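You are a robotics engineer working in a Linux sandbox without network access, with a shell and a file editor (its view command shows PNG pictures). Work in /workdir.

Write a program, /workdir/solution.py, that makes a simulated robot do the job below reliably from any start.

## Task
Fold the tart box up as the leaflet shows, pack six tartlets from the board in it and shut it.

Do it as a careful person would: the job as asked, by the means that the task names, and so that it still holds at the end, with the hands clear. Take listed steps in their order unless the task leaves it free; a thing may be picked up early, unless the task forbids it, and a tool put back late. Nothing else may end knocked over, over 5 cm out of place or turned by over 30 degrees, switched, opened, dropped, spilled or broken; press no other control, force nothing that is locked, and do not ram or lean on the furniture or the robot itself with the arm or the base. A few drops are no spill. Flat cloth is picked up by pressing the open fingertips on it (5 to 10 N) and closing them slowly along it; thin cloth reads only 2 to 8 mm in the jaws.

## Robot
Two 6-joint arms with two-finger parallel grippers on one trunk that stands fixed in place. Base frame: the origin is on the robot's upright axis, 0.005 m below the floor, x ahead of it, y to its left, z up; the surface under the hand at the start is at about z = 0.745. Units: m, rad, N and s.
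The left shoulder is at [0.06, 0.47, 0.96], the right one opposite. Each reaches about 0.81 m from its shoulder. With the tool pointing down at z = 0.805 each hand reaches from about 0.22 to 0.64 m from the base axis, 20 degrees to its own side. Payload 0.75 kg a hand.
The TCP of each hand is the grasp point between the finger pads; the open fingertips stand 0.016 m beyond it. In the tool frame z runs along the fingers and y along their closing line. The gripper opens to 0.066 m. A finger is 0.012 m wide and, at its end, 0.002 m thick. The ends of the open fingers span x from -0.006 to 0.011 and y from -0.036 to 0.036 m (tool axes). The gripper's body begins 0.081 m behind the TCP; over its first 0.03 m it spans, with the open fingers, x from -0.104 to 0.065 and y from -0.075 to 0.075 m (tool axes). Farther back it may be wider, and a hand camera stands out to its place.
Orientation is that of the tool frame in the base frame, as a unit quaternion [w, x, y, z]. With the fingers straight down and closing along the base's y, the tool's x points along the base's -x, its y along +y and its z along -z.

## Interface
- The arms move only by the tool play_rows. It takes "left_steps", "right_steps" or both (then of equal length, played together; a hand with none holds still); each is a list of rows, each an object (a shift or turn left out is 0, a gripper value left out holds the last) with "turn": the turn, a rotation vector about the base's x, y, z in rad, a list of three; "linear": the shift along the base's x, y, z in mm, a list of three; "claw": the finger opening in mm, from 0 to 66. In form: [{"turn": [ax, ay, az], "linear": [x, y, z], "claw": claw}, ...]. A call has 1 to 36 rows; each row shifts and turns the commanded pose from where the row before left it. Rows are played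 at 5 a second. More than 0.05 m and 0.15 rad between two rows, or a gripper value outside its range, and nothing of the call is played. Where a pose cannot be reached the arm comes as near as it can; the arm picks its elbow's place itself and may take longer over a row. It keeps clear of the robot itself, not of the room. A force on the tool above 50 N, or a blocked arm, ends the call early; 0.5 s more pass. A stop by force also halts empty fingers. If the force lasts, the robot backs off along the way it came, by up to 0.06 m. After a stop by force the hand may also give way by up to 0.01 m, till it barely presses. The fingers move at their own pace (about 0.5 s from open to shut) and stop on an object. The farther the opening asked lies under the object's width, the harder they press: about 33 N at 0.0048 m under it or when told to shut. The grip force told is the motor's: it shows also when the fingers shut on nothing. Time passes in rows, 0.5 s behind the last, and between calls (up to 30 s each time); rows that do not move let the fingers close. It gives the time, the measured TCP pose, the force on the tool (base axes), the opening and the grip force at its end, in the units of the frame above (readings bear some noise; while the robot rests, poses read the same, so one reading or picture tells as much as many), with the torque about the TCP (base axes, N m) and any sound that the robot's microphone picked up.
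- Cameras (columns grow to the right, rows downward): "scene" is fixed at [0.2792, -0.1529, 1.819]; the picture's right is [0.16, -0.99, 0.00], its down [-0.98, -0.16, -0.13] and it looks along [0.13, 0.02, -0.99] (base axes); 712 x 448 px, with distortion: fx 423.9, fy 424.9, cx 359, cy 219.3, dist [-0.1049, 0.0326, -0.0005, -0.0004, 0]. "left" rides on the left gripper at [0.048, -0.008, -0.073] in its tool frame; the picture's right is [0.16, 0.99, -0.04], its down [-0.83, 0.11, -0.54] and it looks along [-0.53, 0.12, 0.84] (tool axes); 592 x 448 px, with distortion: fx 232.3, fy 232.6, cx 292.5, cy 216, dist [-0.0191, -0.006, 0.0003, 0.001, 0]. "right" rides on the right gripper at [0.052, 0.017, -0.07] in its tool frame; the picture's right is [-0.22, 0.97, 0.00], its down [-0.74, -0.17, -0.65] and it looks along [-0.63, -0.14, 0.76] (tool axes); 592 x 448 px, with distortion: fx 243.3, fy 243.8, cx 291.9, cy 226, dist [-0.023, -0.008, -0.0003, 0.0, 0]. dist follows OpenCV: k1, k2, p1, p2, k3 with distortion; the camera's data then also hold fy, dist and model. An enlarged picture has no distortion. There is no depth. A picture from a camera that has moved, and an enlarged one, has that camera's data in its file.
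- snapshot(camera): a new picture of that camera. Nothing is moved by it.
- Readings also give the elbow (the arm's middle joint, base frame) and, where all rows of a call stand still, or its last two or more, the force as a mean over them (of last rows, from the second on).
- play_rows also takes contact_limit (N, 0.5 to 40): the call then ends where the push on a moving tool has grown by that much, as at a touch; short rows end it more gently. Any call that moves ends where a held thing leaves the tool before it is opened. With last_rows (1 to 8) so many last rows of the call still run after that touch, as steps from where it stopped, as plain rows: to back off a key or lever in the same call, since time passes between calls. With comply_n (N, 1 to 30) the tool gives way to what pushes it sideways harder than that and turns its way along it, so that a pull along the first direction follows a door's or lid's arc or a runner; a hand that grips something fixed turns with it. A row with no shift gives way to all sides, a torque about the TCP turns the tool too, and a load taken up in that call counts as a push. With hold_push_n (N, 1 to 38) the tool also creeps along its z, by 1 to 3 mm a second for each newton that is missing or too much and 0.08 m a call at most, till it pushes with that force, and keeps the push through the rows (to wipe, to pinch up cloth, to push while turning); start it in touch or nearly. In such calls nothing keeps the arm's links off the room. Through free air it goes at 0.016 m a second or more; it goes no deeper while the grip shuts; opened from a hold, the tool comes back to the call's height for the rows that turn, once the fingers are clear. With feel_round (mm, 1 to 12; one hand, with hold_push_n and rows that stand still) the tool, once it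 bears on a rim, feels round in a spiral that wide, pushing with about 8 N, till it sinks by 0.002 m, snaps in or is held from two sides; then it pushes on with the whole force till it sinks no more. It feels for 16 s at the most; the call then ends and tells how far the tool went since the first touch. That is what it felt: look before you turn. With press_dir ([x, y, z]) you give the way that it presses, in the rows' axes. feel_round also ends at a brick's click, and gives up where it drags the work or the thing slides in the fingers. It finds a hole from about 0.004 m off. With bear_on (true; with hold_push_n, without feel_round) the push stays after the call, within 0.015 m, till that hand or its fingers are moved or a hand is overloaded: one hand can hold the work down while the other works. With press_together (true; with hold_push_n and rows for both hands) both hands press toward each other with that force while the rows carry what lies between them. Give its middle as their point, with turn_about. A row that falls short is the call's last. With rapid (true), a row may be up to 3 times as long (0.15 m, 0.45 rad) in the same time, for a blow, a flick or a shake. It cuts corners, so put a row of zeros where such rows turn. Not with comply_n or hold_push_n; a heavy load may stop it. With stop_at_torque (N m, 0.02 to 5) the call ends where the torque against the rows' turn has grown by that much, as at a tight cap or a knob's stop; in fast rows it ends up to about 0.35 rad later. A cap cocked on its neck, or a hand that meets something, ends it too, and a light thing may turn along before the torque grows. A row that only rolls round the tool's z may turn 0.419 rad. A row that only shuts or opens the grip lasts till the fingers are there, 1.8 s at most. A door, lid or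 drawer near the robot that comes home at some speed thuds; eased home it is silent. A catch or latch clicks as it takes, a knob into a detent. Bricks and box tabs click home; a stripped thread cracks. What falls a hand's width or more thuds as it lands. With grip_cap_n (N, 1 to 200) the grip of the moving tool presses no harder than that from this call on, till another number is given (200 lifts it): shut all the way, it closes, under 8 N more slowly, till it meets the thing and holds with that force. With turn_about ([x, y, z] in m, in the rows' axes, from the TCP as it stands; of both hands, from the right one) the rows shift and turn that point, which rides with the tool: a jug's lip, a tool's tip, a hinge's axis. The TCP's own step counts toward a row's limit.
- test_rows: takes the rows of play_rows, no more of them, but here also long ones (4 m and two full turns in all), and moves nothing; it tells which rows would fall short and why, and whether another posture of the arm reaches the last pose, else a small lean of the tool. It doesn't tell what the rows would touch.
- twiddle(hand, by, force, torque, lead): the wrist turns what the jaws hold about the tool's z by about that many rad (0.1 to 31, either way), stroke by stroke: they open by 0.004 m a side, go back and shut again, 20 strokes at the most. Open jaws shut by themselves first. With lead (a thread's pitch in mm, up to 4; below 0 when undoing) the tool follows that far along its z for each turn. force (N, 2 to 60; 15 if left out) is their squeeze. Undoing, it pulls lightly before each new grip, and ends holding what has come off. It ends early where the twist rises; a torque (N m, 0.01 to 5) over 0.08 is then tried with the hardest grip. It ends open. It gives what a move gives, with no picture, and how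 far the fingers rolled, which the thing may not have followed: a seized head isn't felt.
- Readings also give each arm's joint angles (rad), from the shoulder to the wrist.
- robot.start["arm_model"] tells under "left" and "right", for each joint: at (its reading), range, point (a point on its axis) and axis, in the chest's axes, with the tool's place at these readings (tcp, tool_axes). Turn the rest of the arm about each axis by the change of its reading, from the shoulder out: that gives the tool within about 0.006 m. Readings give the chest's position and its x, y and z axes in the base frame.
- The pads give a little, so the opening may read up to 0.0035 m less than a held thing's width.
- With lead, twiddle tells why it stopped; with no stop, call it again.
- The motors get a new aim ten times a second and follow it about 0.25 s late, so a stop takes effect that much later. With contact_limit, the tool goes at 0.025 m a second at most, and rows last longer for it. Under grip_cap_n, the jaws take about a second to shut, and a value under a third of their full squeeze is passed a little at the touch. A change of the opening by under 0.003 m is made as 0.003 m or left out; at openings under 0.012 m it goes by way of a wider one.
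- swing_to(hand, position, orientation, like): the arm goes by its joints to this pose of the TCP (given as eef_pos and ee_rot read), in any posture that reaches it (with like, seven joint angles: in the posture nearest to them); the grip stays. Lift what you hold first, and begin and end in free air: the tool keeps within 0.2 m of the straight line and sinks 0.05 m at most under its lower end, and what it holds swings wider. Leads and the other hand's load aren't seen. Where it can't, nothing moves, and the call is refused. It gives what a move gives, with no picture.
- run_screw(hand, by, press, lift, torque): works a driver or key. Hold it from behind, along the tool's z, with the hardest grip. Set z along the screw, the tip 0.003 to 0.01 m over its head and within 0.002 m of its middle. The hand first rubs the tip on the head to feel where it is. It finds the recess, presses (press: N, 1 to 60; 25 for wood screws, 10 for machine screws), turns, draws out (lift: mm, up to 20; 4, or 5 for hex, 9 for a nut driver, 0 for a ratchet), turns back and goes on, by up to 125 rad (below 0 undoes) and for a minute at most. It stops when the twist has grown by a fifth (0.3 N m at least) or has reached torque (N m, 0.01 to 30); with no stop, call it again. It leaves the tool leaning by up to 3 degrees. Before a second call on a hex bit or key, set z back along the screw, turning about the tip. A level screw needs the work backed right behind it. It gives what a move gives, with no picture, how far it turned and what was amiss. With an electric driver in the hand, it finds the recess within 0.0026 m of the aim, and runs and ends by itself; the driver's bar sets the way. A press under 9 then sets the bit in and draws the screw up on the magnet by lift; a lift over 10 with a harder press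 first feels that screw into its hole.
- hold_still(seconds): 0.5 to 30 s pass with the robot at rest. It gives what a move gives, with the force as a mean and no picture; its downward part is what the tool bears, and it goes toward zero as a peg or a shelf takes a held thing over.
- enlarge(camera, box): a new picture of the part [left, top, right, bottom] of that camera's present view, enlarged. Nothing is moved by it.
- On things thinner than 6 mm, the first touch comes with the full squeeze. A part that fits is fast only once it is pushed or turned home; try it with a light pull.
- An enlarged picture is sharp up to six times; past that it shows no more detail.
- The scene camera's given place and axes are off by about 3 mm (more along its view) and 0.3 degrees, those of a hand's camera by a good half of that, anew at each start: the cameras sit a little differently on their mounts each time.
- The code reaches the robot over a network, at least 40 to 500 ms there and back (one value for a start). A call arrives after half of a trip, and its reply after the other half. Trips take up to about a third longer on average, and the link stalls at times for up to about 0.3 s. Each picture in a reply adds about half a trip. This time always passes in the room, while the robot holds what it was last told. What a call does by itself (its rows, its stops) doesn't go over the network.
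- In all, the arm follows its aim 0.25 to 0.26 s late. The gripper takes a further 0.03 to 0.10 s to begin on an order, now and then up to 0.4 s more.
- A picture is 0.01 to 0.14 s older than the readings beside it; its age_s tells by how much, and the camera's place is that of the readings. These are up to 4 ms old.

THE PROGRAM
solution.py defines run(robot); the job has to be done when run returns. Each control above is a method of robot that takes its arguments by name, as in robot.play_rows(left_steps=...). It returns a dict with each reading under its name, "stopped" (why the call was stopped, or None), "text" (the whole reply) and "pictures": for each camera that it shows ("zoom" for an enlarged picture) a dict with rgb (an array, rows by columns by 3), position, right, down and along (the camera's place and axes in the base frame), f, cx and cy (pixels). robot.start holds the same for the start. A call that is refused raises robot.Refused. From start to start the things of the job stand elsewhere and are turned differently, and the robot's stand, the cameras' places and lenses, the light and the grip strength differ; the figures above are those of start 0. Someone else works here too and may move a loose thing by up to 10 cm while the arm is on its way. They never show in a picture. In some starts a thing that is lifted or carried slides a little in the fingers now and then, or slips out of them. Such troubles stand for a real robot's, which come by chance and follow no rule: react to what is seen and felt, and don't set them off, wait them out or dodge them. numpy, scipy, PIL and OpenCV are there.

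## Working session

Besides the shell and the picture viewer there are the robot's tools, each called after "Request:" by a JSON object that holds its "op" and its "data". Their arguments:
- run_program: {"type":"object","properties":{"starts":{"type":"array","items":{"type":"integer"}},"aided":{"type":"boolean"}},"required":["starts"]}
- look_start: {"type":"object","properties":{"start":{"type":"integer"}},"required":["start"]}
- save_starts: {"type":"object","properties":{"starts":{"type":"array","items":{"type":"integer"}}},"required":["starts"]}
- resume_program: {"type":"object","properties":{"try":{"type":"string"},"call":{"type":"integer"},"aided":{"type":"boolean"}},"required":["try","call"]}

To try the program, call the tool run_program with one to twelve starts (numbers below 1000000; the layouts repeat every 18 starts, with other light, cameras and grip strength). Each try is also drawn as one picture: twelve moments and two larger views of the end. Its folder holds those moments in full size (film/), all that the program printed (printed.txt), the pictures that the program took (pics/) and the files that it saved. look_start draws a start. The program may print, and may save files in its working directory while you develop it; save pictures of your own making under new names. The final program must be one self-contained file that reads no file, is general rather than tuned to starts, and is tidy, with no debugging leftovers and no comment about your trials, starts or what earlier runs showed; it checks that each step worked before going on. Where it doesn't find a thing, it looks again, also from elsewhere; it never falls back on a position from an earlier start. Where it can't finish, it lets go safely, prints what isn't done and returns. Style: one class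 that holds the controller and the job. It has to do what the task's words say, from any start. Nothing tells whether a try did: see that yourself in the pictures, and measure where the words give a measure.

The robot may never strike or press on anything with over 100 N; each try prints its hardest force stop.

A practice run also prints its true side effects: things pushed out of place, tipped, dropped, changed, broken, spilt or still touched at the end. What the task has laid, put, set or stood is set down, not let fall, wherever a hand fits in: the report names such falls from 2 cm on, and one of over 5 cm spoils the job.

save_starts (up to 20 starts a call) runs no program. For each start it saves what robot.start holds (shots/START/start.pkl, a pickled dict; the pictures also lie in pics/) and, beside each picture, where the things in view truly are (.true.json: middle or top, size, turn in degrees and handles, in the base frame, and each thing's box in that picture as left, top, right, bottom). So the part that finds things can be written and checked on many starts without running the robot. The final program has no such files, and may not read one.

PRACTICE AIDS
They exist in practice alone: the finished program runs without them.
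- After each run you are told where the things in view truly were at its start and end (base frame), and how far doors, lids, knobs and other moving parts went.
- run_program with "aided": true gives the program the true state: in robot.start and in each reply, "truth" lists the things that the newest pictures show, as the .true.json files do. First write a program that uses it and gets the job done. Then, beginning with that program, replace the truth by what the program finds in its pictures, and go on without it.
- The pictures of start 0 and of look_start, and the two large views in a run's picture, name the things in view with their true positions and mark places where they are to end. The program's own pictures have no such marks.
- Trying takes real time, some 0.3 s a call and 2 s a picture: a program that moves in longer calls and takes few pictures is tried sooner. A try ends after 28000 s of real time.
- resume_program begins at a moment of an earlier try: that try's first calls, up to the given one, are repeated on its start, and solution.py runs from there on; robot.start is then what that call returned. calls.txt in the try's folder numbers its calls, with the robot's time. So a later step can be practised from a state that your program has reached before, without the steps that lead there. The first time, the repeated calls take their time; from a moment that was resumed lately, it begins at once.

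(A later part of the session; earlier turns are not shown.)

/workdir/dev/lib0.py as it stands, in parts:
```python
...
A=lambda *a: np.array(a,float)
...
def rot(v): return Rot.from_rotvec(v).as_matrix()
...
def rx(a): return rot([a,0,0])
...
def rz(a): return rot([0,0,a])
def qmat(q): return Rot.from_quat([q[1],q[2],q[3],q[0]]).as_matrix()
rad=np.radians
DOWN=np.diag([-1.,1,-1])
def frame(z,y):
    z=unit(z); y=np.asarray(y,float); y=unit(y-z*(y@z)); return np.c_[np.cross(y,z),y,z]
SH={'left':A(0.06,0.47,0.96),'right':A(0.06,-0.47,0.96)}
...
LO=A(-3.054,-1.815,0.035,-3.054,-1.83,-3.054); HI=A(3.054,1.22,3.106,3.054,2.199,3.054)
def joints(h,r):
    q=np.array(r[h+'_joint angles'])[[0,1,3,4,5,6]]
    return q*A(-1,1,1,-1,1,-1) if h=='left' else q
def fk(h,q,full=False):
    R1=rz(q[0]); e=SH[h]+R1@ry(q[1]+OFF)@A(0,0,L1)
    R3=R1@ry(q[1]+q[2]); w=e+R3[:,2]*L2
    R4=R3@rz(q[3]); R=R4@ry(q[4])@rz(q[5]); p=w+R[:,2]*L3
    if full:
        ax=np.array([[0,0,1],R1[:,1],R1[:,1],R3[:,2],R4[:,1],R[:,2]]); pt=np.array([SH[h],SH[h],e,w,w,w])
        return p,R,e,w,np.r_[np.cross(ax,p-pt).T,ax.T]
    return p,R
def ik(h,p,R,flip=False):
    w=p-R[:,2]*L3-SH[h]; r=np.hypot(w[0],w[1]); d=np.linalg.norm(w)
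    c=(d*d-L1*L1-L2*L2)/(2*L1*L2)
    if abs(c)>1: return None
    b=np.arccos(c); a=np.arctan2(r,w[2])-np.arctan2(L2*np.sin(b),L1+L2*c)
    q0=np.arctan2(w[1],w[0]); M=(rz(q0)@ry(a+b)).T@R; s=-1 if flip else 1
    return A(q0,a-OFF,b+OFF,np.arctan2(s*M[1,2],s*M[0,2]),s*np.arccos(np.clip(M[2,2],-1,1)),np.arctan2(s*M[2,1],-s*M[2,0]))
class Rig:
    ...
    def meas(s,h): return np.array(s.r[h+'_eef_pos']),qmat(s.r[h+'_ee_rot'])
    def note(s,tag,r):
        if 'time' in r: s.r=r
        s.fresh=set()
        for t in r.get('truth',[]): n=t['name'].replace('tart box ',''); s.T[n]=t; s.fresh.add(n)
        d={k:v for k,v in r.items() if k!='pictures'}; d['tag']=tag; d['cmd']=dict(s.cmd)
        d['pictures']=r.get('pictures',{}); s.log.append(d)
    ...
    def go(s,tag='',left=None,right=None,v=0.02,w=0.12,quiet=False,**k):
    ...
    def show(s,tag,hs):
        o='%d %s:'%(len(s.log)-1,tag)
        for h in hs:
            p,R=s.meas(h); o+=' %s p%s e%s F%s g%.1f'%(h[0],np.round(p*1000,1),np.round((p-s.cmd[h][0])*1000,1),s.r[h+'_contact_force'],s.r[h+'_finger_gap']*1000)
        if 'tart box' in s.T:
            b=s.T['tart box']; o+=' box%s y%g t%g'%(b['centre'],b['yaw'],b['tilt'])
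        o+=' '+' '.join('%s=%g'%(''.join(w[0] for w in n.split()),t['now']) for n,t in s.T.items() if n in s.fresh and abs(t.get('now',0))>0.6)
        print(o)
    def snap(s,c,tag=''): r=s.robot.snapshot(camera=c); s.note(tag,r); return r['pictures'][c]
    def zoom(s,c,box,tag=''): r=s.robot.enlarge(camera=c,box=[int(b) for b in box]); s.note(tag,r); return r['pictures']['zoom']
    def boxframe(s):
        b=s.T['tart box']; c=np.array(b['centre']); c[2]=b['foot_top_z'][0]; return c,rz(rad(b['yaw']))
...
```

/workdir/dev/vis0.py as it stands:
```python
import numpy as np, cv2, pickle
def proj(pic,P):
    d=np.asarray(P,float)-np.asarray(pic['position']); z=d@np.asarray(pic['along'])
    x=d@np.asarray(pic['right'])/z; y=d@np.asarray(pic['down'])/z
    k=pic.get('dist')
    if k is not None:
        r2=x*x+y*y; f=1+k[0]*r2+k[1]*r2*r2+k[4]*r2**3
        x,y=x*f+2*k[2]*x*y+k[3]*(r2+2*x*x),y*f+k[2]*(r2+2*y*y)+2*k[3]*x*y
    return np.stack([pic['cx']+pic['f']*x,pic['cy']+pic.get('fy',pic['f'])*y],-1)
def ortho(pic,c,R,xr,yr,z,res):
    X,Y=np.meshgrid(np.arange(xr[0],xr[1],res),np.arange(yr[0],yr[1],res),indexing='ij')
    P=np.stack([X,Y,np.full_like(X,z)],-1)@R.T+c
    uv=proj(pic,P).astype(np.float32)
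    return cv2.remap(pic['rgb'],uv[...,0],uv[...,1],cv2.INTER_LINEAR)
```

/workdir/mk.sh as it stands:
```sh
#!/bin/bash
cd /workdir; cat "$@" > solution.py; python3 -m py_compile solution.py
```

View /tmp/a.png

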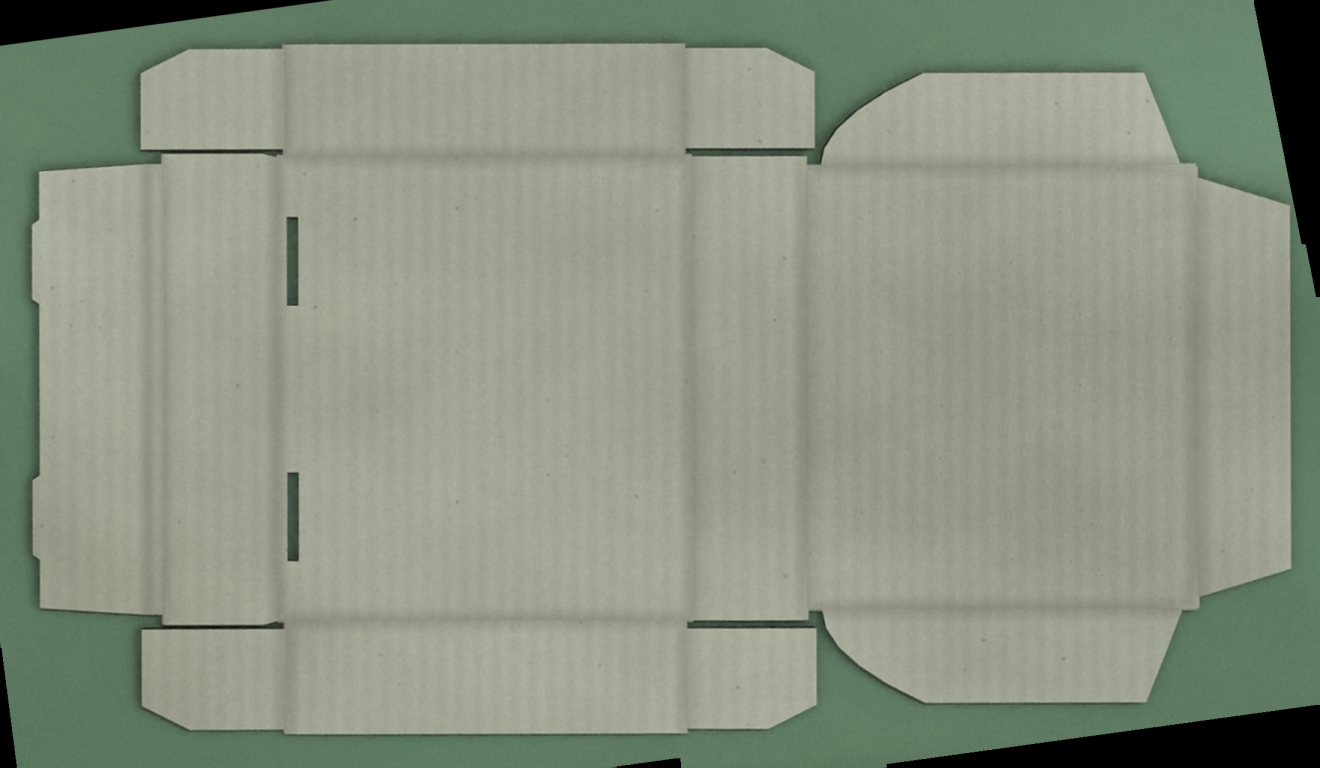

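```bash
cd /workdir && cat >> dev/vis0.py <<'EOF'
from scipy.spatial.transform import Rotation as Rot
HALF=[(35.5,-185.3),(38,-188.3),(68.5,-188.3),(71,-185.3),(90.8,-185.3),(93.8,-134.5),(100.3,-134.5),(100.3,-143),(131.4,-143),(141.7,-123.2),(141.7,-83.5),(143.7,-83.5),(143.7,83.7),(141.7,83.7),(141.7,117.8),(131.5,138),(100.3,138),(100,142),(107,146.7),(115,155),(123.3,167.5),(131.3,183.5),(131.3,275),(93,290.5),(92.7,297.3),(87.6,297.3),(75.3,336)]
OUT=np.array(HALF+[(-x,y) for x,y in HALF[::-1]])/1000
def samples(poly,step=0.004):
    P=[];T=[]
    for a,b in zip(poly,np.roll(poly,-1,0)):
        l=np.linalg.norm(b-a)
        if l<0.006: continue
        n=int(l/step)
        for t in (np.arange(n)+.5)/n: P.append(a+(b-a)*t);T.append((b-a)/l)
    return np.array(P),np.array(T)
def moved(pic,d,piv):
    R=Rot.from_rotvec(d[3:]).as_matrix(); q=dict(pic)
    q['position']=piv+R@(pic['position']-piv)+d[:3]
    for k in('right','down','along'): q[k]=R@pic[k]
    return q
def fitcam(pic,c,R,piv,d0=None,ranges=(30,20,12,8,5,3,3),dbg=None):
    P,T=samples(OUT); N=np.c_[T[:,1],-T[:,0],0*T[:,0]]@R.T
    P=np.c_[P,np.full(len(P),.003)]@R.T+c; T=np.c_[T,0*T[:,0]]@R.T
    im=pic['rgb'].astype(np.float32); red=cv2.GaussianBlur(im[...,0],(0,0),.8); dark=cv2.dilate((im[...,1]<70).astype(np.uint8),np.ones((1,1)))
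    dark=cv2.dilate(cv2.morphologyEx(dark,cv2.MORPH_OPEN,np.ones((5,5))),np.ones((9,9))).astype(np.float32)
    d=np.zeros(6) if d0 is None else d0.copy(); H,W=red.shape
    for rg in ranges:
        q=moved(pic,d,piv); ok=((P-q['position'])@q['along']>0.03)&((P-q['position'])@q['along']>.5*np.linalg.norm(P-q['position'],axis=1))
        uv=proj(q,P); t=proj(q,P+T*.001)-uv; t/=np.linalg.norm(t,axis=1)[:,None]; n=np.c_[t[:,1],-t[:,0]]
        n*=np.sign(((proj(q,P+N*.001)-uv)*n).sum(1))[:,None]
        s=np.arange(-rg,rg+.01,.25); G=(uv[:,None]+n[:,None]*s[None,:,None]).astype(np.float32)
        f=lambda I,o: cv2.remap(I,G[...,0]+np.float32(o*n[:,:1]),G[...,1]+np.float32(o*n[:,1:]),cv2.INTER_LINEAR,borderValue=0,borderMode=cv2.BORDER_REPLICATE)
        e=(f(red,-1)-f(red,1))*(f(dark,0)<.1)*(f(red,-2)>140)
        j=e.argmax(1); ok&=(e.max(1)>20)&(uv[:,0]>3)&(uv[:,0]<W-4)&(uv[:,1]>3)&(uv[:,1]<H-4)
        tgt=uv+n*s[j][:,None]
        for it in range(4):
            res=lambda dd:((proj(moved(pic,dd,piv),P[ok])-tgt[ok])*n[ok]).sum(1)
            r=res(d); J=np.stack([(res(d+1e-5*np.eye(6)[k])-r)/1e-5 for k in range(6)],1)
            w=1/(1+(r/(rg/4))**2)**2; Pr=np.diag([1/.02**2]*3+[1/.1**2]*3)
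            d-=np.linalg.solve(J.T@(J*w[:,None])+Pr,J.T@(w*r)+Pr@d)
    if dbg is not None:
        o=pic['rgb'].copy()
        for u in proj(moved(pic,d,piv),P[ok]): cv2.circle(o,(int(u[0]),int(u[1])),1,(255,0,0),-1)
        dbg.append(o)
    return d,int((abs(r)<1).sum()),np.median(abs(r))
EOF
python3 - <<'EOF'
import sys; sys.path.insert(0,'dev')
from lib0 import *; from vis0 import *
np.set_printoptions(precision=2)
L=pickle.load(open('runs/004_start0/log.pkl','rb'))
c=A(.489,.026,.745); R=rz(rad(1.3))
for l in L:
    if 'time' in l: r=l
    if 'left' in l['pictures'] and r['left_eef_pos'][2]<1:
        p=np.array(r['left_eef_pos']); d,n,m=fitcam(l['pictures']['left'],c,R,p)
        q=joints('left',r); J=fk('left',q,True)[4]
        print(d[:3]*1000,np.degrees(d[3:]),n,round(m,2),'dq',np.degrees(np.linalg.solve(J,d)),'tool',np.degrees(d[3:])@qmat(r['left_ee_rot']),q)
print()
for i in range(18):
    s=pickle.load(open(f'shots/{i}/start.pkl','rb')); import json
    b=[t for t in json.load(open(f'shots/{i}/pics/000_scene.true.json'))['things'] if t['name']=='tart box'][0]
    c=np.array(b['centre']); c[2]=b['foot_top_z'][0]; p=np.array(s['left_eef_pos'])
    d,n,m=fitcam(s['pictures']['left'],c,rz(rad(b['yaw'])),p); q=joints('left',s); J=fk('left',q,True)[4]
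    o=''
    for h in SH:
        Rt=qmat(s[h+'_ee_rot']); pic=s['pictures'][h]; o+=' %s %s f%d'%(np.round((pic['position']-s[h+'_eef_pos'])@Rt*1000),pic['along']@Rt,pic['f'])
    print(i,np.round(d[:3]*1000),np.degrees(d[3:]),n,o)
EOF
```

```text
[3.99 8.16 1.07] [ 1.61  1.95 -0.97] 242 0.24 dq [ 1.16  0.78 -1.55 -1.01  3.07  2.04] tool [-1.61  1.94  0.99] [-1.12  0.67  0.82 -0.    1.68 -1.11]
[1.23 4.18 0.88] [ 0.38  2.55 -0.45] 215 0.24 dq [ 1.2   1.08 -1.72 -1.21  3.    2.16] tool [-0.37  2.56  0.42] [-0.59  0.19  1.85 -0.01  1.1  -0.58]
[2.78 6.3  1.13] [ 1.03  2.34 -0.59] 256 0.25 dq [ 1.19  0.94 -1.81 -1.14  3.2   2.09] tool [-1.01  2.36  0.57] [-0.86  0.51  1.36 -0.01  1.27 -0.85]
[2.83 6.71 1.  ] [ 1.1   2.23 -0.59] 207 0.22 dq [ 1.07  0.9  -1.9  -1.08  3.28  2.02] tool [-1.09  2.24  0.58] [-0.89  0.79  1.14 -0.01  1.22 -0.88]
[2.9  4.93 1.62] [ 0.91  2.59 -0.46] 144 0.23 dq [ 1.06  1.24 -2.66 -1.2   3.94  1.97] tool [2.06 1.81 0.44] [-0.79  0.78  1.27 -0.03  1.14  0.42]
[1.06 1.89 1.75] [-0.5   1.92 -1.47] 123 0.24 dq [ 0.98  0.89 -1.83 -0.71  3.56  1.13] tool [-2.41  0.48  0.22] [-0.59  0.59  1.55 -0.68  0.79 -1.72]
[2.68 1.25 2.84] [-0.6   1.71 -1.85] 97 0.23 dq [ 1.08  0.99 -2.37  0.64  4.02 -0.31] tool [-2.53  0.57  0.15] [-0.7   0.83  1.36 -1.01  0.67 -1.55]
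[2.31 1.21 1.48] [-0.66  1.85 -1.46] 223 0.23 dq [ 1.18  0.95 -1.74 -0.65  3.52  1.28] tool [0.61 2.37 0.16] [-0.65  0.47  1.76 -0.8   0.69 -0.09]
[ 7.97 10.33 -0.46] [2.15 0.91 1.  ] 221 0.24 dq [ 1.45  0.35 -0.87 -1.49  2.16  2.7 ] tool [-2.36  0.94  0.14] [-1.08  0.4   1.82  0.63  0.77 -1.49]
[1.46 3.98 0.97] [ 0.53  2.52 -0.21] 152 0.23 dq [ 1.05  0.93 -1.92 -1.19  3.42  2.01] tool [-0.53  2.52  0.18] [-0.57  0.42  1.88 -0.02  0.84 -0.56]

0 [4. 9. 1.] [ 1.64  1.94 -1.26] 242  [ 48.  -9. -73.] [-0.53  0.12  0.84] f232 [ 52.  18. -70.] [-0.63 -0.14  0.76] f243
1 [ 4. 10. -2.] [ 2.74  1.45 -0.81] 284  [ 52. -13. -73.] [-0.58  0.1   0.81] f227 [ 53.  14. -73.] [-0.61 -0.15  0.78] f247
2 [-3. -5.  0.] [-1.15 -0.47  3.62] 272  [ 52. -15. -73.] [-0.58  0.12  0.81] f183 [ 53.  19. -72.] [-0.58 -0.13  0.8 ] f218
3 [-1. -4.  2.] [-1.3   0.28  2.42] 254  [ 48. -14. -73.] [-0.53  0.18  0.83] f193 [ 46.  16. -70.] [-0.61 -0.2   0.77] f216
4 [-0.  2. -1.] [0.51 0.2  1.46] 189  [ 51. -12. -72.] [-0.61  0.12  0.79] f246 [ 51.   9. -74.] [-0.55 -0.11  0.83] f195
5 [-7. -8.  1.] [ 0.25 -4.31 -0.11] 209  [ 43. -18. -71.] [-0.55  0.15  0.82] f202 [ 50.   9. -74.] [-0.56 -0.19  0.81] f250
6 [ 0. -2. -1.] [-0.2  -2.32 -1.72] 291  [ 48. -17. -75.] [-0.58  0.13  0.8 ] f196 [ 46.  11. -70.] [-0.6  -0.1   0.79] f229
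7 [ 1. -1.  0.] [-2.44  0.6   0.56] 249  [ 52.  -9. -71.] [-0.56  0.22  0.8 ] f191 [ 54.  11. -71.] [-0.57 -0.16  0.8 ] f205
8 [4. 7. 3.] [2.24 0.09 0.38] 248  [ 44. -11. -70.] [-0.63  0.1   0.77] f189 [ 56.  14. -75.] [-0.52 -0.17  0.84] f201
9 [ 2. 10.  2.] [-1.1   3.84 -4.81] 202  [ 51.  -8. -73.] [-0.62  0.19  0.76] f202 [ 46.  19. -74.] [-0.54 -0.16  0.82] f249
10 [-4. -3. -1.] [-0.32 -2.   -0.6 ] 305  [ 51. -18. -71.] [-0.56  0.13  0.82] f188 [ 46.  14. -69.] [-0.61 -0.11  0.78] f252
11 [-0.  2. -1.] [-2.23  2.43 -3.91] 186  [ 46. -10. -70.] [-0.53  0.17  0.83] f182 [ 48.  18. -73.] [-0.51 -0.17  0.84] f209
12 [ 4.  7. -2.] [ 4.08 -2.15 -0.68] 292  [ 49. -19. -72.] [-0.63  0.2   0.75] f181 [ 52.  14. -75.] [-0.51 -0.18  0.84] f198
13 [-3.  4.  1.] [-0.67  2.78  3.  ] 254  [ 47.  -9. -73.] [-0.63  0.18  0.75] f220 [ 46.   9. -70.] [-0.52 -0.2   0.83] f193
14 [-4. -6.  1.] [-1.98 -1.05  1.01] 234  [ 49. -13. -74.] [-0.62  0.14  0.77] f226 [ 52.  10. -74.] [-0.65 -0.1   0.75] f201
15 [-6. -1.  3.] [-3.92  2.61 -0.57] 250  [ 46. -18. -73.] [-0.51  0.14  0.85] f209 [ 50.  14. -70.] [-0.54 -0.14  0.83] f250
16 [-23.   8.  23.] [-0.39 -5.35 -3.92] 143  [ 52. -13. -74.] [-0.63  0.21  0.75] f263 [ 49.   8. -72.] [-0.56 -0.13  0.82] f197
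17 [ 3.  4. -0.] [ 2.92 -1.28 -6.04] 345  [ 54. -10. -76.] [-0.54  0.19  0.82] f179 [ 49.   8. -74.] [-0.59 -0.18  0.78] f252
```

```bash
cd /workdir && python3 - <<'EOF'
import sys; sys.path.insert(0,'dev')
from lib0 import *; from vis0 import *
np.set_printoptions(precision=2)
L=pickle.load(open('runs/004_start0/log.pkl','rb'))
q0=None
for r in L:
    if 'time' not in r: continue
    q=ik('left',np.array(r['left_eef_pos']),qmat(r['left_ee_rot'])); J=fk('left',q,True)[4]
    tau=J.T@np.r_[r['left_contact_force'],r['left_torque']]
    print(np.round((q-ik('left',*r['cmd']['left']))*1000,1),tau,None if q0 is None else q-q0); q0=q
EOF
```

```text
[0. 0. 0. 0. 0. 0.] [ 0.    0.02 -0.09  0.01 -0.1  -0.02] None
[ 13.1  -8.  -15.5 -24.   45.9  17.5] [ 0.06  0.38  1.6   0.03  0.89 -0.07] [ 1.7  -0.9   1.18 -0.02 -0.28  1.69]
[ 11.3 -25.    5.9 -14.3  20.3  23.7] [0.27 0.36 1.91 0.11 1.14 0.05] [-1.16  0.43 -0.16  0.01 -0.29 -1.15]
[ -0.  -19.1  14.   -7.3   3.2  10.1] [-0.02  0.28  2.13  0.01  1.51  0.08] [-0.27  0.32 -0.49  0.01  0.17 -0.27]
[  3.4 -23.3  27.5  -6.3  -2.   11.6] [-0.09  0.84  2.54 -0.02  1.84  0.06] [-0.03  0.28 -0.22  0.   -0.05 -0.03]
[  5.8  18.7 -19.2 -28.8  40.4  16.6] [ 0.21  0.26 -0.85 -0.03 -0.86 -0.1 ] [ 0.09 -0.01  0.13 -0.02 -0.08  1.3 ]
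[ -3.5   5.2  -6.2  53.1   3.1 -48.9] [ 0.52  1.13 -1.12 -0.06 -1.06  0.07] [ 0.21 -0.19  0.28 -0.65 -0.35 -2.14]
[ -5.7 -22.8  15.5  65.   -8.8 -72.1] [-0.98 -0.5   1.45  0.18  1.21 -0.02] [-0.12  0.24 -0.2  -0.33 -0.12  0.17]
[ -1.6  -0.8   3.8  -5.8   9.3 -16.1] [ 0.46  0.66 -1.75 -0.4  -1.19 -0.12] [ 0.05 -0.35  0.41  0.2   0.02  1.47]
[  6.  -31.9  23.8 -13.1  -9.2  29.1] [ 0.69 -0.2   1.56 -0.1   1.03  0.04] [-0.43 -0.07  0.05  1.44  0.08 -1.41]
[  5.9 -29.9  13.4 -15.1  11.8  14. ] [-0.05  0.34  1.83 -0.03  0.96 -0.04] [ 0.51  0.02  0.06 -0.65  0.06  0.93]
[  3.9  12.4 -23.6  56.1  15.1 -68. ] [-0.78 -1.28  0.56  0.18  0.59 -0.02] [-0.46 -0.12 -0.34 -1.93 -0.22  2.57]
[  3.9  12.1 -26.3  68.1  14.1 -69.5] [-0.77 -0.9   0.89  0.26  0.53  0.01] [ 0.   -0.   -0.    0.01 -0.   -0.  ]
[   7.3   14.3  -45.5  153.    -2.1 5701. ] [-0.85 -0.18  0.91  0.26  0.51  0.02] [ 0.    0.   -0.02  0.08 -0.02  1.06]
```

```bash
cd /workdir && python3 - <<'EOF'
import sys; sys.path.insert(0,'dev')
from lib0 import *; from vis0 import *
np.set_printoptions(precision=1)
L=pickle.load(open('runs/004_start0/log.pkl','rb'))
outs=[]
dq=rad(A(1.15,.95,-1.85,-1.1,3.3,2.0))
def grid(o,x0,y0,res):
    o=np.clip(255*(o/255.)**.55,0,255).astype(np.uint8).copy()
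    for v in range(-200,200,20):
        i=int((v-x0)/res); j=int((v-y0)/res)
        if 0<=i<o.shape[0]: o[i,::3]=(255,0,0); cv2.putText(o,str(v),(0,i),0,.4,(0,0,255))
        if 0<=j<o.shape[1]: o[::3,j]=(255,0,0); cv2.putText(o,str(v),(j,10),0,.4,(0,0,255))
    return o
for k,l in enumerate(L):
    if 'time' in l: r=l
    p=np.array(r['left_eef_pos']); R=qmat(r['left_ee_rot'])
    if k==18:
        pic=l['pictures']['left']
        for s in (-1,1): outs.append(grid(ortho(pic,p,R[:,[0,2,1]],(-.045,.045),(-.08,.03),s*.033,.0002),-45,-80,.2))
    if 'zoom' in l['pictures'] and k>20:
        p,R=fk('left',joints('left',r)+dq)
        outs.append(grid(ortho(l['pictures']['zoom'],p,R[:,[1,2,0]] if k<31 else R[:,[0,2,1]],(-.135,.09),(-.235,.04),0,.0005),-135,-235,.5))
outs=[o[:450,:550] for o in outs]
cv2.imwrite('/tmp/a.png',np.vstack([np.hstack(outs[:2]+[outs[0]*0]),np.hstack(outs[2:])])[...,::-1])
EOF
```

```text
(no output)
```

View /tmp/a.png

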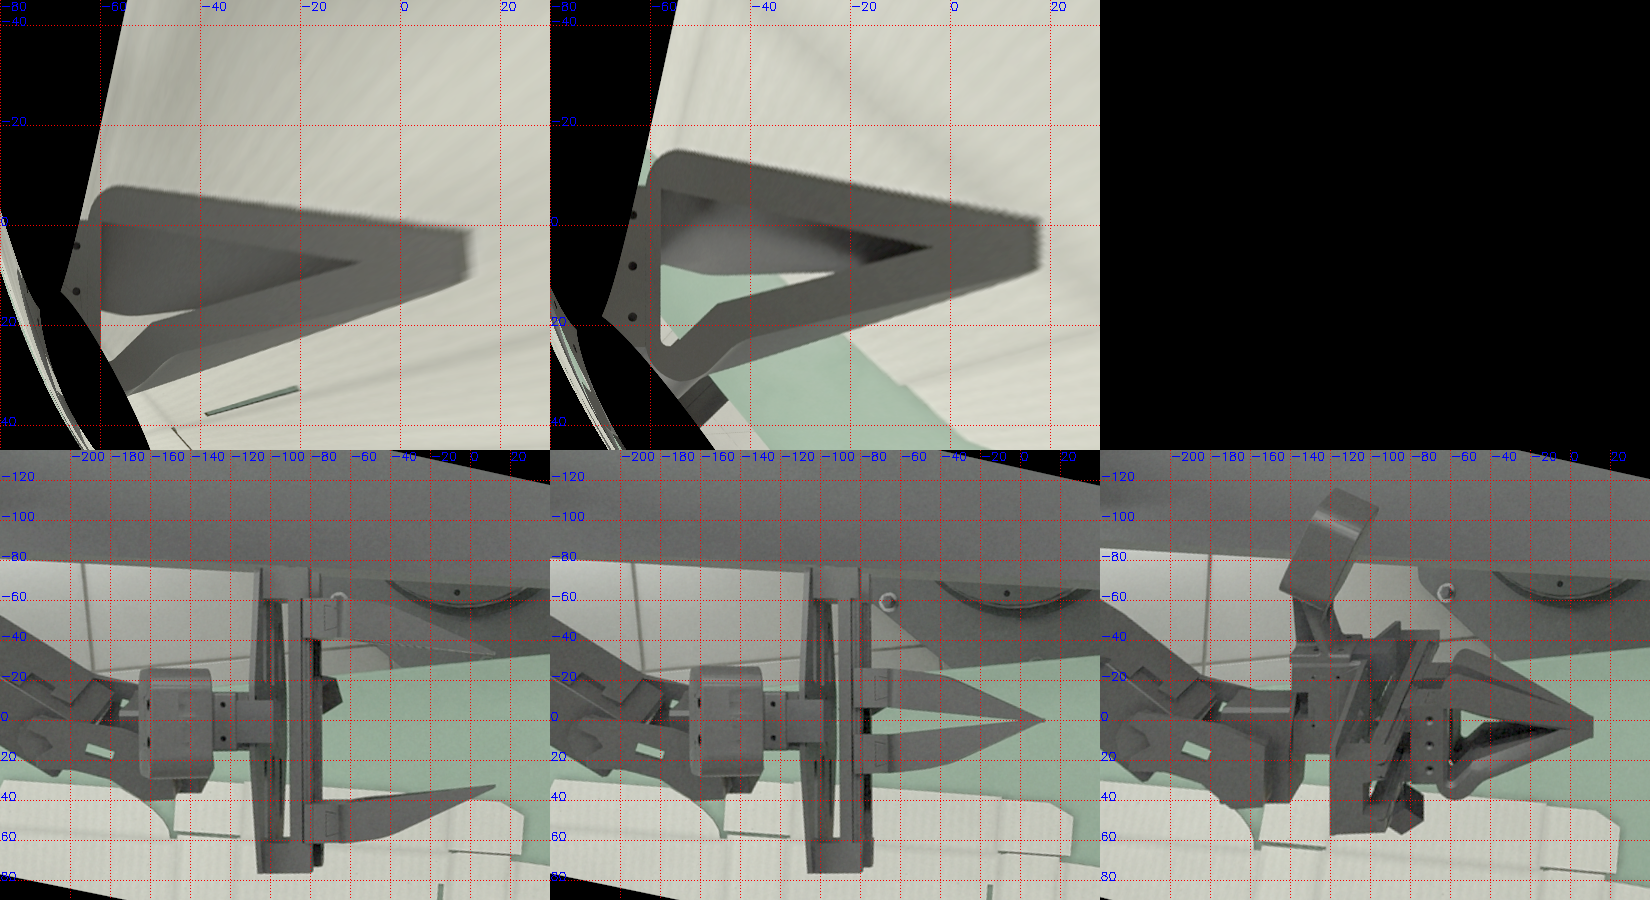

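```bash
cd /workdir
cat > dev/lib1.py <<'EOF'
DQ={'left':rad(A(1.15,.95,-1.85,-1.1,3.3,2.0)),'right':np.zeros(6)}
def toread(h,p,R):
    q=ik(h,p,R)
    assert q is not None and (q>LO).all() and (q<HI).all(),(h,p,q)
    return fk(h,q-DQ[h])
class Bx:
    def __init__(s,g): s.c,s.R=g.boxframe()
    def way(s,h,tip,Rb,claw=0,side=0):
        R=s.R@Rb; p=s.c+s.R@np.asarray(tip,float)/1000-R@A(3,side*claw/2,16)/1000
        return (*toread(h,p,R),claw)
    def tip(s,g,h,side=0):
        p,R=fk(h,ik(h,*g.meas(h))+DQ[h]); return np.round((p+R@A(.003,side*g.r[h+'_finger_gap']/2,.016)-s.c)@s.R*1000,1)
def dirv(az,el): return A(np.cos(rad(az))*np.cos(rad(el)),np.sin(rad(az))*np.cos(rad(el)),-np.sin(rad(el)))
import builtins
_f=open('out.txt','w')
def print(*a): builtins.print(*a,file=_f,flush=True)
EOF
cat > dev/e2.py <<'EOF'
def exp(g):
    B=Bx(g); B.R=rz(rad(1.3))
    RR=frame(dirv(55,50),dirv(145,0))
    g.go('up',left=[(A(.3,.2,.95),DOWN)],right=[B.way('right',(-20,-60,120),RR)])
    g.go('hold',right=[B.way('right',(-20,-60,30),RR)])
    for z in (10,0,-5,-10,-15): g.go('hold',right=[B.way('right',(-20,-60,z),RR)],v=.005)
    RL=frame(dirv(0,65),[1,0,0])
    def mv(tag,x,z,v=.005,R=RL):
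        g.go(tag+' %.0f %.0f'%(x,z),left=[B.way('left',(x,50,z),R,66,-1)],v=v); print('     tip',B.tip(g,'left',-1))
    mv('over',-160,60,.02); mv('over',-160,15)
    for z in (5,0,-4,-8): mv('down',-160,z)
    g.snap('left')
    for x in (-150,-145,-140,-136): mv('in',x,-5)
    g.snap('left')
    for a in (0,10,20,30,45,60): mv('arc',-96.5-39*np.cos(rad(a)),39*np.sin(rad(a)))
    g.snap('left'); g.zoom('scene',[200,130,385,250])
    for a in (60,90,110,130,150):
        mv('arc%d'%a,-96.5-36*np.cos(rad(a)),36*np.sin(rad(a))+2)
        mv('back',-125,22); mv('back',-135,10)
        g.note('w',g.robot.hold_still(seconds=5)); g.show('wait',['left'])
        mv('back',-115,30)
    mv('back',-135,10)
    g.snap('left'); g.zoom('scene',[200,130,385,250])
    for i in range(3): g.note('w',g.robot.hold_still(seconds=20)); g.show('wait',['left'])
EOF
./mk.sh dev/lib0.py dev/lib1.py dev/e2.py
```

```text
(no output)
```

Request:
{"op": "run_program", "data": {"starts": [0], "aided": true}}

```text
start 0: the program ran to its end; ended at 177 s after 58 calls; force stops 0; side effects: tart box is still touched; picture: runs/005_start0/film.png
truly, at the start (base frame, m): tart box middle [0.489, 0.026, 0.746], turned 1.0 degrees; tartlet middle [0.425, -0.313, 0.768], turned 105.0 degrees; tart box inside top [0.489, 0.028, 0.748], turned 1.0 degrees; tartlet middle [0.349, -0.245, 0.768], turned 62.0 degrees; tartlet middle [0.51, -0.229, 0.768], turned 155.0 degrees; tartlet middle [0.356, -0.321, 0.768], turned 125.0 degrees; tartlet middle [0.518, -0.314, 0.768], turned 135.0 degrees; tartlet middle [0.426, -0.248, 0.768], turned 60.0 degrees; tart box left side middle [0.369, 0.024, 0.746], turned to 0.0 degrees (shut 90.0, open 0.0); tart box left front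 ear middle [0.372, -0.089, 0.746], turned to -0.0 degrees (shut 90.0, open 0.0); board middle [0.438, -0.294, 0.751], turned 87.0 degrees; tart box left back ear middle [0.366, 0.133, 0.746], turned to 0.0 degrees (shut 90.0, open 0.0); tart box front wall middle [0.491, -0.084, 0.746], turned to -0.0 degrees (shut 90.0, open 0.0); tart box wall top middle [0.492, -0.111, 0.746], turned to -0.0 degrees (shut 90.0, open 0.0); tart box back wall middle [0.486, 0.137, 0.746], turned to -0.0 degrees (shut 90.0, open 0.0); tart box inner wall middle [0.493, -0.137, 0.746], turned to 0.0 degrees (shut 90.0, open 0.0)
truly, at the end (base frame, m): tart box middle [0.497, 0.034, 0.746], turned 1.0 degrees; tartlet middle [0.425, -0.313, 0.768], turned 105.0 degrees; tart box inside top [0.497, 0.036, 0.748], turned 1.0 degrees; tartlet middle [0.349, -0.245, 0.768], turned 62.0 degrees; tartlet middle [0.51, -0.229, 0.768], turned 155.0 degrees; tartlet middle [0.356, -0.321, 0.768], turned 125.0 degrees; tartlet middle [0.518, -0.314, 0.768], turned 135.0 degrees; tartlet middle [0.426, -0.248, 0.768], turned 60.0 degrees; tart box front wall middle [0.5, -0.076, 0.746], turned to 0.0 degrees (shut 90.0, open 0.0); tart box left side middle [0.377, 0.032, 0.746], turned to 0.0 degrees (shut 90.0, open 0.0); tart box wall top middle [0.5, -0.103, 0.746], turned to -0.0 degrees (shut 90.0, open 0.0); tart box left back ear middle [0.374, 0.141, 0.746], turned to -0.0 degrees (shut 90.0, open 0.0); tart box inner wall middle [0.501, -0.129, 0.746], turned to -0.0 degrees (shut 90.0, open 0.0); tart box left front ear middle [0.38, -0.081, 0.746], turned to -0.0 degrees (shut 90.0, open 0.0); tart box back wall middle [0.494, 0.145, 0.746], turned to -0.0 degrees (shut 90.0,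 open 0.0); tart box right front ear middle [0.62, -0.075, 0.746], turned to -0.0 degrees (shut 90.0, open 0.0)
truly, parts that move: tart box left side turns from 90 (shut) to 0 (open) degrees: 0 at the start, 0 to 0 on the way, 0 at the end; tart box left front ear turns from 90 (shut) to 0 (open) degrees: -0 at the start, -0 to -0 on the way, -0 at the end; tart box left back ear turns from 90 (shut) to 0 (open) degrees: 0 at the start, 0 to 0 on the way, -0 at the end; tart box front wall turns from 90 (shut) to 0 (open) degrees: -0 at the start, -0 to -0 on the way, 0 at the end; tart box wall top turns from 90 (shut) to 0 (open) degrees: -0 at the start, -0 to -0 on the way, -0 at the end; tart box back wall turns from 90 (shut) to 0 (open) degrees: -0 at the start, -0 to -0 on the way, -0 at the end; tart box inner wall turns from 90 (shut) to 0 (open) degrees: 0 at the start, 0 to 0 on the way, -0 at the end; tart box right front ear turns from 90 (shut) to 0 (open) degrees: -0 at the start, -0 to -0 on the way, -0 at the end
```

```bash
cd /workdir; cat > last.sh <<'EOF'
#!/bin/bash
ls -d /workdir/runs/* | sort | tail -${1:-1} | head -1
EOF
chmod +x last.sh; cat $(./last.sh)/out.txt | sed 's/ p\[[^]]*\]//' | paste -sd'\n' | sed ':a;N;$!ba;s/\n     tip/ tip/g'
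```

```text
1 up: l e[-3.  -0.8  4.7] F[4.1, -4.7, 0.2] g66.1 r p[464.6 -47.9 873. ] e[-1.3 -6.8 -6.2] F[-5.5, -4.2, 1.9] g0.0 box[0.489, 0.026, 0.746] y1 t0 
2 hold: r e[ 1.9 -2.5 -0.5] F[1.9, 0.4, 2.5] g0.0 box[0.489, 0.026, 0.746] y1 t0 
3 hold: r e[ 1.3 -3.2 -0.6] F[0.8, 0.2, 1.9] g0.0 box[0.489, 0.026, 0.746] y1 t0 
4 hold: r e[ 2.7 -2.1  6.8] F[-3.6, -3.2, 10.8] g0.0 box[0.491, 0.028, 0.746] y1 t0 
5 hold: r e[ 4.7 -0.3 11.4] F[-3.7, -4.0, 14.0] g0.0 box[0.493, 0.03, 0.746] y1 t0 
6 hold: r e[ 6.6  1.7 16.3] F[-3.7, -5.3, 16.4] g0.0 box[0.495, 0.032, 0.746] y1 t0 
7 hold: r e[ 8.5  3.4 21. ] F[-3.8, -4.7, 17.6] g0.0 box[0.497, 0.034, 0.746] y1 t0 
8 over -160 60: l e[-2.8  6.7  4.5] F[-2.4, 5.1, 0.1] g66.1 box[0.497, 0.034, 0.746] y1 t0  tip [-164.7   56.4   65.5]
9 over -160 15: l e[-1.4  2.8  7.8] F[0.0, -1.4, 2.8] g66.1 box[0.497, 0.034, 0.746] y1 t0  tip [-162.9   52.8   23.4]
10 down -160 5: l e[-2.1  4.5  5.8] F[-1.6, 4.0, 1.4] g66.1 box[0.497, 0.034, 0.746] y1 t0  tip [-163.8   54.8   11.6]
11 down -160 0: l e[-2.1  3.9  6.3] F[0.1, 0.6, 2.3] g66.1 box[0.497, 0.034, 0.746] y1 t0  tip [-163.7   54.1    7. ]
12 down -160 -4: l e[-1.9  3.6  6.8] F[-0.4, -0.2, 2.7] g66.1 box[0.497, 0.034, 0.746] y1 t0  tip [-163.6   53.6    3.6]
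13 down -160 -8: l e[-1.7  3.8  7.7] F[0.8, -0.1, 2.4] g66.1 box[0.497, 0.034, 0.746] y1 t0  tip [-163.4   53.9    0.5]
15 in -150 -5: l e[-11.    3.2   4.2] F[-5.8, 6.3, 3.8] g66.1 box[0.497, 0.034, 0.746] y1 t0  tip [-162.8   53.6    0.2]
16 in -145 -5: l e[-13.8   2.    4.1] F[-7.7, 7.6, 5.8] g66.1 box[0.497, 0.034, 0.746] y1 t0  tip [-160.6   52.5    0.1]
17 in -140 -5: l e[-14.5   0.6   4.1] F[-7.4, 6.0, 6.4] g66.1 box[0.497, 0.034, 0.746] y1 t0  tip [-156.3   51.1    0.1]
18 in -136 -5: l e[-14.7   0.    4.2] F[-7.3, 6.3, 5.4] g66.1 box[0.497, 0.034, 0.746] y1 t0  tip [-152.6   50.5    0.2]
20 arc -136 0: l e[-5.2  5.8 -0.2] F[-2.4, 3.6, -0.7] g66.1 box[0.497, 0.034, 0.746] y1 t0  tip [-142.6   56.     0.8]
21 arc -135 7: l e[-5.9  8.  -7. ] F[-0.4, 1.5, -3.0] g66.1 box[0.497, 0.034, 0.746] y1 t0  tip [-142.8   58.5    1. ]
22 arc -133 13: l e[ -8.2   8.2 -10.7] F[-0.2, -0.9, -3.6] g66.1 box[0.497, 0.034, 0.746] y1 t0  tip [-143.3   58.9    3.9]
23 arc -130 19: l e[ -7.5   8.5 -10.5] F[-0.1, -0.1, -3.9] g66.1 box[0.497, 0.034, 0.746] y1 t0  tip [-139.9   59.2   10.4]
24 arc -124 28: l e[ -8.3   6.8 -10.4] F[-0.4, -0.8, -4.3] g66.1 box[0.497, 0.034, 0.746] y1 t0  tip [-134.6   57.6   18.6]
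25 arc -116 34: l e[ -7.5   7.9 -10.5] F[-0.7, -0.8, -3.2] g66.1 box[0.497, 0.034, 0.746] y1 t0  tip [-125.8   58.5   24.8]
28 arc60 -114 33: l e[-7.6  7.1 -8.8] F[-0.9, 0.3, -3.7] g66.1 box[0.497, 0.034, 0.746] y1 t0  tip [-124.2   57.9   25.7]
29 back -125 22: l e[-1.4  4.1 -0.3] F[1.3, -3.5, -1.0] g66.1 box[0.497, 0.034, 0.746] y1 t0  tip [-128.1   54.3   22.6]
30 back -135 10: l e[0.5 3.6 5.3] F[0.1, -0.6, 1.2] g66.1 box[0.497, 0.034, 0.746] y1 t0  tip [-136.4   53.7   16.1]
31 wait: l e[0.4 3.6 5.3] F[-0.1, -0.6, 1.8] g66.1 box[0.497, 0.034, 0.746] y1 t0 
32 back -115 30: l e[-5.8  5.5 -4.3] F[-2.1, 2.7, -1.7] g66.1 box[0.497, 0.034, 0.746] y1 t0  tip [-123.    56.1   27.1]
33 arc90 -96 38: l e[-4.9  3.6  1.9] F[-4.0, 4.8, 1.0] g66.1 box[0.497, 0.034, 0.746] y1 t0  tip [-103.3   53.7   41. ]
34 back -125 22: l e[-1.7  5.4 -2. ] F[3.4, -5.7, -0.5] g66.1 box[0.497, 0.034, 0.746] y1 t0  tip [-128.8   55.6   21.2]
35 back -135 10: l e[-0.   4.3  3.5] F[2.8, -1.7, -0.2] g66.1 box[0.497, 0.034, 0.746] y1 t0  tip [-136.9   54.3   14.3]
36 wait: l e[-0.   4.3  3.4] F[2.2, -2.1, -0.5] g66.1 box[0.497, 0.034, 0.746] y1 t0 
37 back -115 30: l e[-6.2  7.4 -7.1] F[-2.0, 1.5, -2.3] g66.1 box[0.497, 0.034, 0.746] y1 t0  tip [-123.3   57.8   24.3]
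38 arc110 -84 36: l e[-5.6  3.1  2.5] F[-4.0, 6.0, 1.2] g66.1 box[0.497, 0.034, 0.746] y1 t0  tip [-91.6  53.1  39.4]
39 back -125 22: l e[-2.   6.2 -6.7] F[4.4, -6.7, -3.0] g66.1 box[0.497, 0.034, 0.746] y1 t0  tip [-129.    56.8   16.5]
40 back -135 10: l e[-2.   5.4 -1.2] F[2.3, -4.8, -1.8] g66.1 box[0.497, 0.034, 0.746] y1 t0  tip [-138.9   55.8    9.8]
41 wait: l e[-2.   5.4 -1.2] F[3.4, -4.9, -1.7] g66.1 box[0.497, 0.034, 0.746] y1 t0 
42 back -115 30: l e[-8.   7.5 -9.9] F[0.4, -0.5, -3.3] g66.1 box[0.497, 0.034, 0.746] y1 t0  tip [-125.2   58.3   21.6]
43 arc130 -73 30: l e[-4.8  4.5  2.5] F[-5.0, 5.3, 1.9] g66.1 box[0.497, 0.034, 0.746] y1 t0  tip [-79.9  54.4  33.1]
44 back -125 22: l e[-1.3  7.1 -6.4] F[3.6, -5.8, -3.3] g66.1 box[0.497, 0.034, 0.746] y1 t0  tip [-128.3   57.6   16.8]
45 back -135 10: l e[-1.   6.1 -0.7] F[2.8, -3.8, -0.5] g66.1 box[0.497, 0.034, 0.746] y1 t0  tip [-137.8   56.4   10.2]
46 wait: l e[-1.3  5.8 -0.6] F[3.8, -4.5, -1.3] g66.1 box[0.497, 0.034, 0.746] y1 t0 
47 back -115 30: l e[-8.   7.5 -9.6] F[-0.1, 0.2, -3.5] g66.1 box[0.497, 0.034, 0.746] y1 t0  tip [-125.1   58.3   21.9]
48 arc150 -65 20: l e[-6.   3.4  2.8] F[-5.0, 5.8, 1.5] g66.1 box[0.497, 0.034, 0.746] y1 t0  tip [-73.1  53.5  23.8]
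49 back -125 22: l e[-2.3  6.4 -6.5] F[4.1, -6.9, -3.8] g66.1 box[0.497, 0.034, 0.746] y1 t0  tip [-129.5   57.    16.8]
50 back -135 10: l e[-0.8  5.6 -1.1] F[3.1, -4.4, -0.9] g66.1 box[0.497, 0.034, 0.746] y1 t0  tip [-137.7   56.     9.9]
51 wait: l e[-0.8  5.6 -1.1] F[1.8, -4.6, -2.0] g66.1 box[0.497, 0.034, 0.746] y1 t0 
52 back -115 30: l e[-6.6  7.4 -9.4] F[0.9, -0.1, -4.5] g66.1 box[0.497, 0.034, 0.746] y1 t0  tip [-123.8   58.2   22.1]
53 back -135 10: l e[-0.3  5.5 -0.1] F[3.3, -4.0, -0.6] g66.1 box[0.497, 0.034, 0.746] y1 t0  tip [-137.1   55.8   10.8]
56 wait: l e[-0.5  5.6 -0.2] F[2.9, -4.4, -0.8] g66.1 box[0.497, 0.034, 0.746] y1 t0 
57 wait: l e[-0.5  5.6 -0.2] F[1.6, -4.6, -0.9] g66.1 box[0.497, 0.034, 0.746] y1 t0 
58 wait: l e[-0.5  5.6 -0.2] F[2.4, -3.5, -0.8] g66.1 box[0.497, 0.034, 0.746] y1 t0 
```

```bash
cd /workdir && cat > dev/e3.py <<'EOF'
def quat(R): q=Rot.from_matrix(R).as_quat(); return [q[3],q[0],q[1],q[2]]
def exp(g):
    rs=np.random.RandomState(0)
    Q={'left':ik('left',A(.4,.25,.92),rx(-.3)@DOWN),'right':ik('right',A(.4,-.3,.92),rx(.3)@DOWN)}
    for h in Q:
        p,R=fk(h,Q[h]); r=g.robot.swing_to(hand=h,position=list(p),orientation=quat(R)); g.cmd[h]=(p,R); g.note('swing',r); print(r['text'][:300]); g.show('swing',[h])
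    def to(tag,dl,dr,**k): g.go(tag,left=[fk('left',Q['left']+dl)],right=[fk('right',Q['right']+dr)],**k)
    u=A(1,1,-1,2,2,2)*.005
    for k in list(range(1,9))+list(range(7,-9,-1))+list(range(-7,9)): to('ramp',u*k,u*k*A(1,1,-1,1,1,1))
    for k in range(3): g.note('hold',g.robot.hold_still(seconds=4))
    for k in range(40):
        s=[.02,.06,.12][k%3]
        dl,dr=rs.uniform(-1,1,6)*s*A(1,1,1,3,2,3),rs.uniform(-1,1,6)*s*A(1,1,1,3,2,3)
        to('rand',dl,dr,v=[.005,.03][k%2])
        if k%4==0: to('again',dl,dr)
    for k in range(30):
        w={}
        for h,sg in(('left',1),('right',-1)):
            while True:
                p=A(rs.uniform(.27,.5),sg*rs.uniform(.15,.5),rs.uniform(.86,.95)); R=rot([rs.uniform(-.7,.2)*sg,rs.uniform(-.3,.3),0])@rz(rs.uniform(-1.5,1.5))@DOWN
                q=ik(h,p,R)
                if q is not None and q[4]>.4 and abs(q[5])<2.5: break
            w[h]=[(p,R)]
        g.go('big',v=.03,**w)
EOF
./mk.sh dev/lib0.py dev/lib1.py dev/e3.py
```

```text
(no output)
```

Request:
{"op": "run_program", "data": {"starts": [0]}}

```text
start 0: the program ran to its end; ended at 284 s after 125 calls; force stops 0; side effects: none; picture: runs/006_start0/film.png
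truly, at the start (base frame, m): tart box middle [0.489, 0.026, 0.746], turned 1.0 degrees; tartlet middle [0.425, -0.313, 0.768], turned 105.0 degrees; tart box inside top [0.489, 0.028, 0.748], turned 1.0 degrees; tartlet middle [0.349, -0.245, 0.768], turned 62.0 degrees; tartlet middle [0.51, -0.229, 0.768], turned 155.0 degrees; tartlet middle [0.356, -0.321, 0.768], turned 125.0 degrees; tartlet middle [0.518, -0.314, 0.768], turned 135.0 degrees; tartlet middle [0.426, -0.248, 0.768], turned 60.0 degrees; tart box left side middle [0.369, 0.024, 0.746], turned to 0.0 degrees (shut 90.0, open 0.0); tart box left front ear middle [0.372, -0.089, 0.746], turned to -0.0 degrees (shut 90.0, open 0.0); board middle [0.438, -0.294, 0.751], turned 87.0 degrees; tart box left back ear middle [0.366, 0.133, 0.746], turned to 0.0 degrees (shut 90.0, open 0.0); tart box front wall middle [0.491, -0.084, 0.746], turned to -0.0 degrees (shut 90.0, open 0.0); tart box wall top middle [0.492, -0.111, 0.746], turned to -0.0 degrees (shut 90.0, open 0.0); tart box back wall middle [0.486, 0.137, 0.746], turned to -0.0 degrees (shut 90.0, open 0.0); tart box inner wall middle [0.493, -0.137, 0.746], turned to 0.0 degrees (shut 90.0, open 0.0)
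truly, at the end (base frame, m): tart box middle [0.489, 0.026, 0.746], turned 1.0 degrees; tartlet middle [0.425, -0.313, 0.768], turned 105.0 degrees; tart box inside top [0.489, 0.028, 0.748], turned 1.0 degrees; tartlet middle [0.349, -0.245, 0.768], turned 62.0 degrees; tartlet middle [0.51, -0.229, 0.768], turned 155.0 degrees; tartlet middle [0.356, -0.321, 0.768], turned 125.0 degrees; tartlet middle [0.518, -0.314, 0.768], turned 135.0 degrees; tartlet middle [0.426, -0.248, 0.768], turned 60.0 degrees; tart box lid middle [0.484, 0.242, 0.746], turned to 0.0 degrees (shut 90.0, open 0.0); tart box left lid wing middle [0.374, 0.242, 0.746], turned to 0.0 degrees (shut 90.0, open 0.0); tart box back wall middle [0.486, 0.137, 0.746], turned to -0.0 degrees (shut 90.0, open 0.0); board middle [0.438, -0.294, 0.751], turned 87.0 degrees; tart box left back ear middle [0.366, 0.133, 0.746], turned to 0.0 degrees (shut 90.0, open 0.0); tart box lid flap middle [0.482, 0.342, 0.746], turned to 0.0 degrees (shut 90.0, open 0.0); tart box right lid wing middle [0.594, 0.247, 0.746], turned to 0.0 degrees (shut 90.0, open 0.0); tart box right back ear middle [0.606, 0.139, 0.746], turned to 0.0 degrees (shut 90.0, open 0.0)
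truly, parts that move: tart box left side turns from 90 (shut) to 0 (open) degrees: 0 at the start, 0 to 0 on the way, 0 at the end; tart box left front ear turns from 90 (shut) to 0 (open) degrees: -0 at the start, -0 to -0 on the way, -0 at the end; tart box left back ear turns from 90 (shut) to 0 (open) degrees: 0 at the start, 0 to 0 on the way, 0 at the end; tart box front wall turns from 90 (shut) to 0 (open) degrees: -0 at the start, -0 to -0 on the way, -0 at the end; tart box wall top turns from 90 (shut) to 0 (open) degrees: -0 at the start, -0 to -0 on the way, -0 at the end; tart box back wall turns from 90 (shut) to 0 (open) degrees: -0 at the start, -0 to -0 on the way, -0 at the end; tart box inner wall turns from 90 (shut) to 0 (open) degrees: 0 at the start, 0 to 0 on the way, 0 at the end; tart box left lid wing turns from 90 (shut) to 0 (open) degrees: 0 at the start, 0 to 0 on the way, 0 at the end
```

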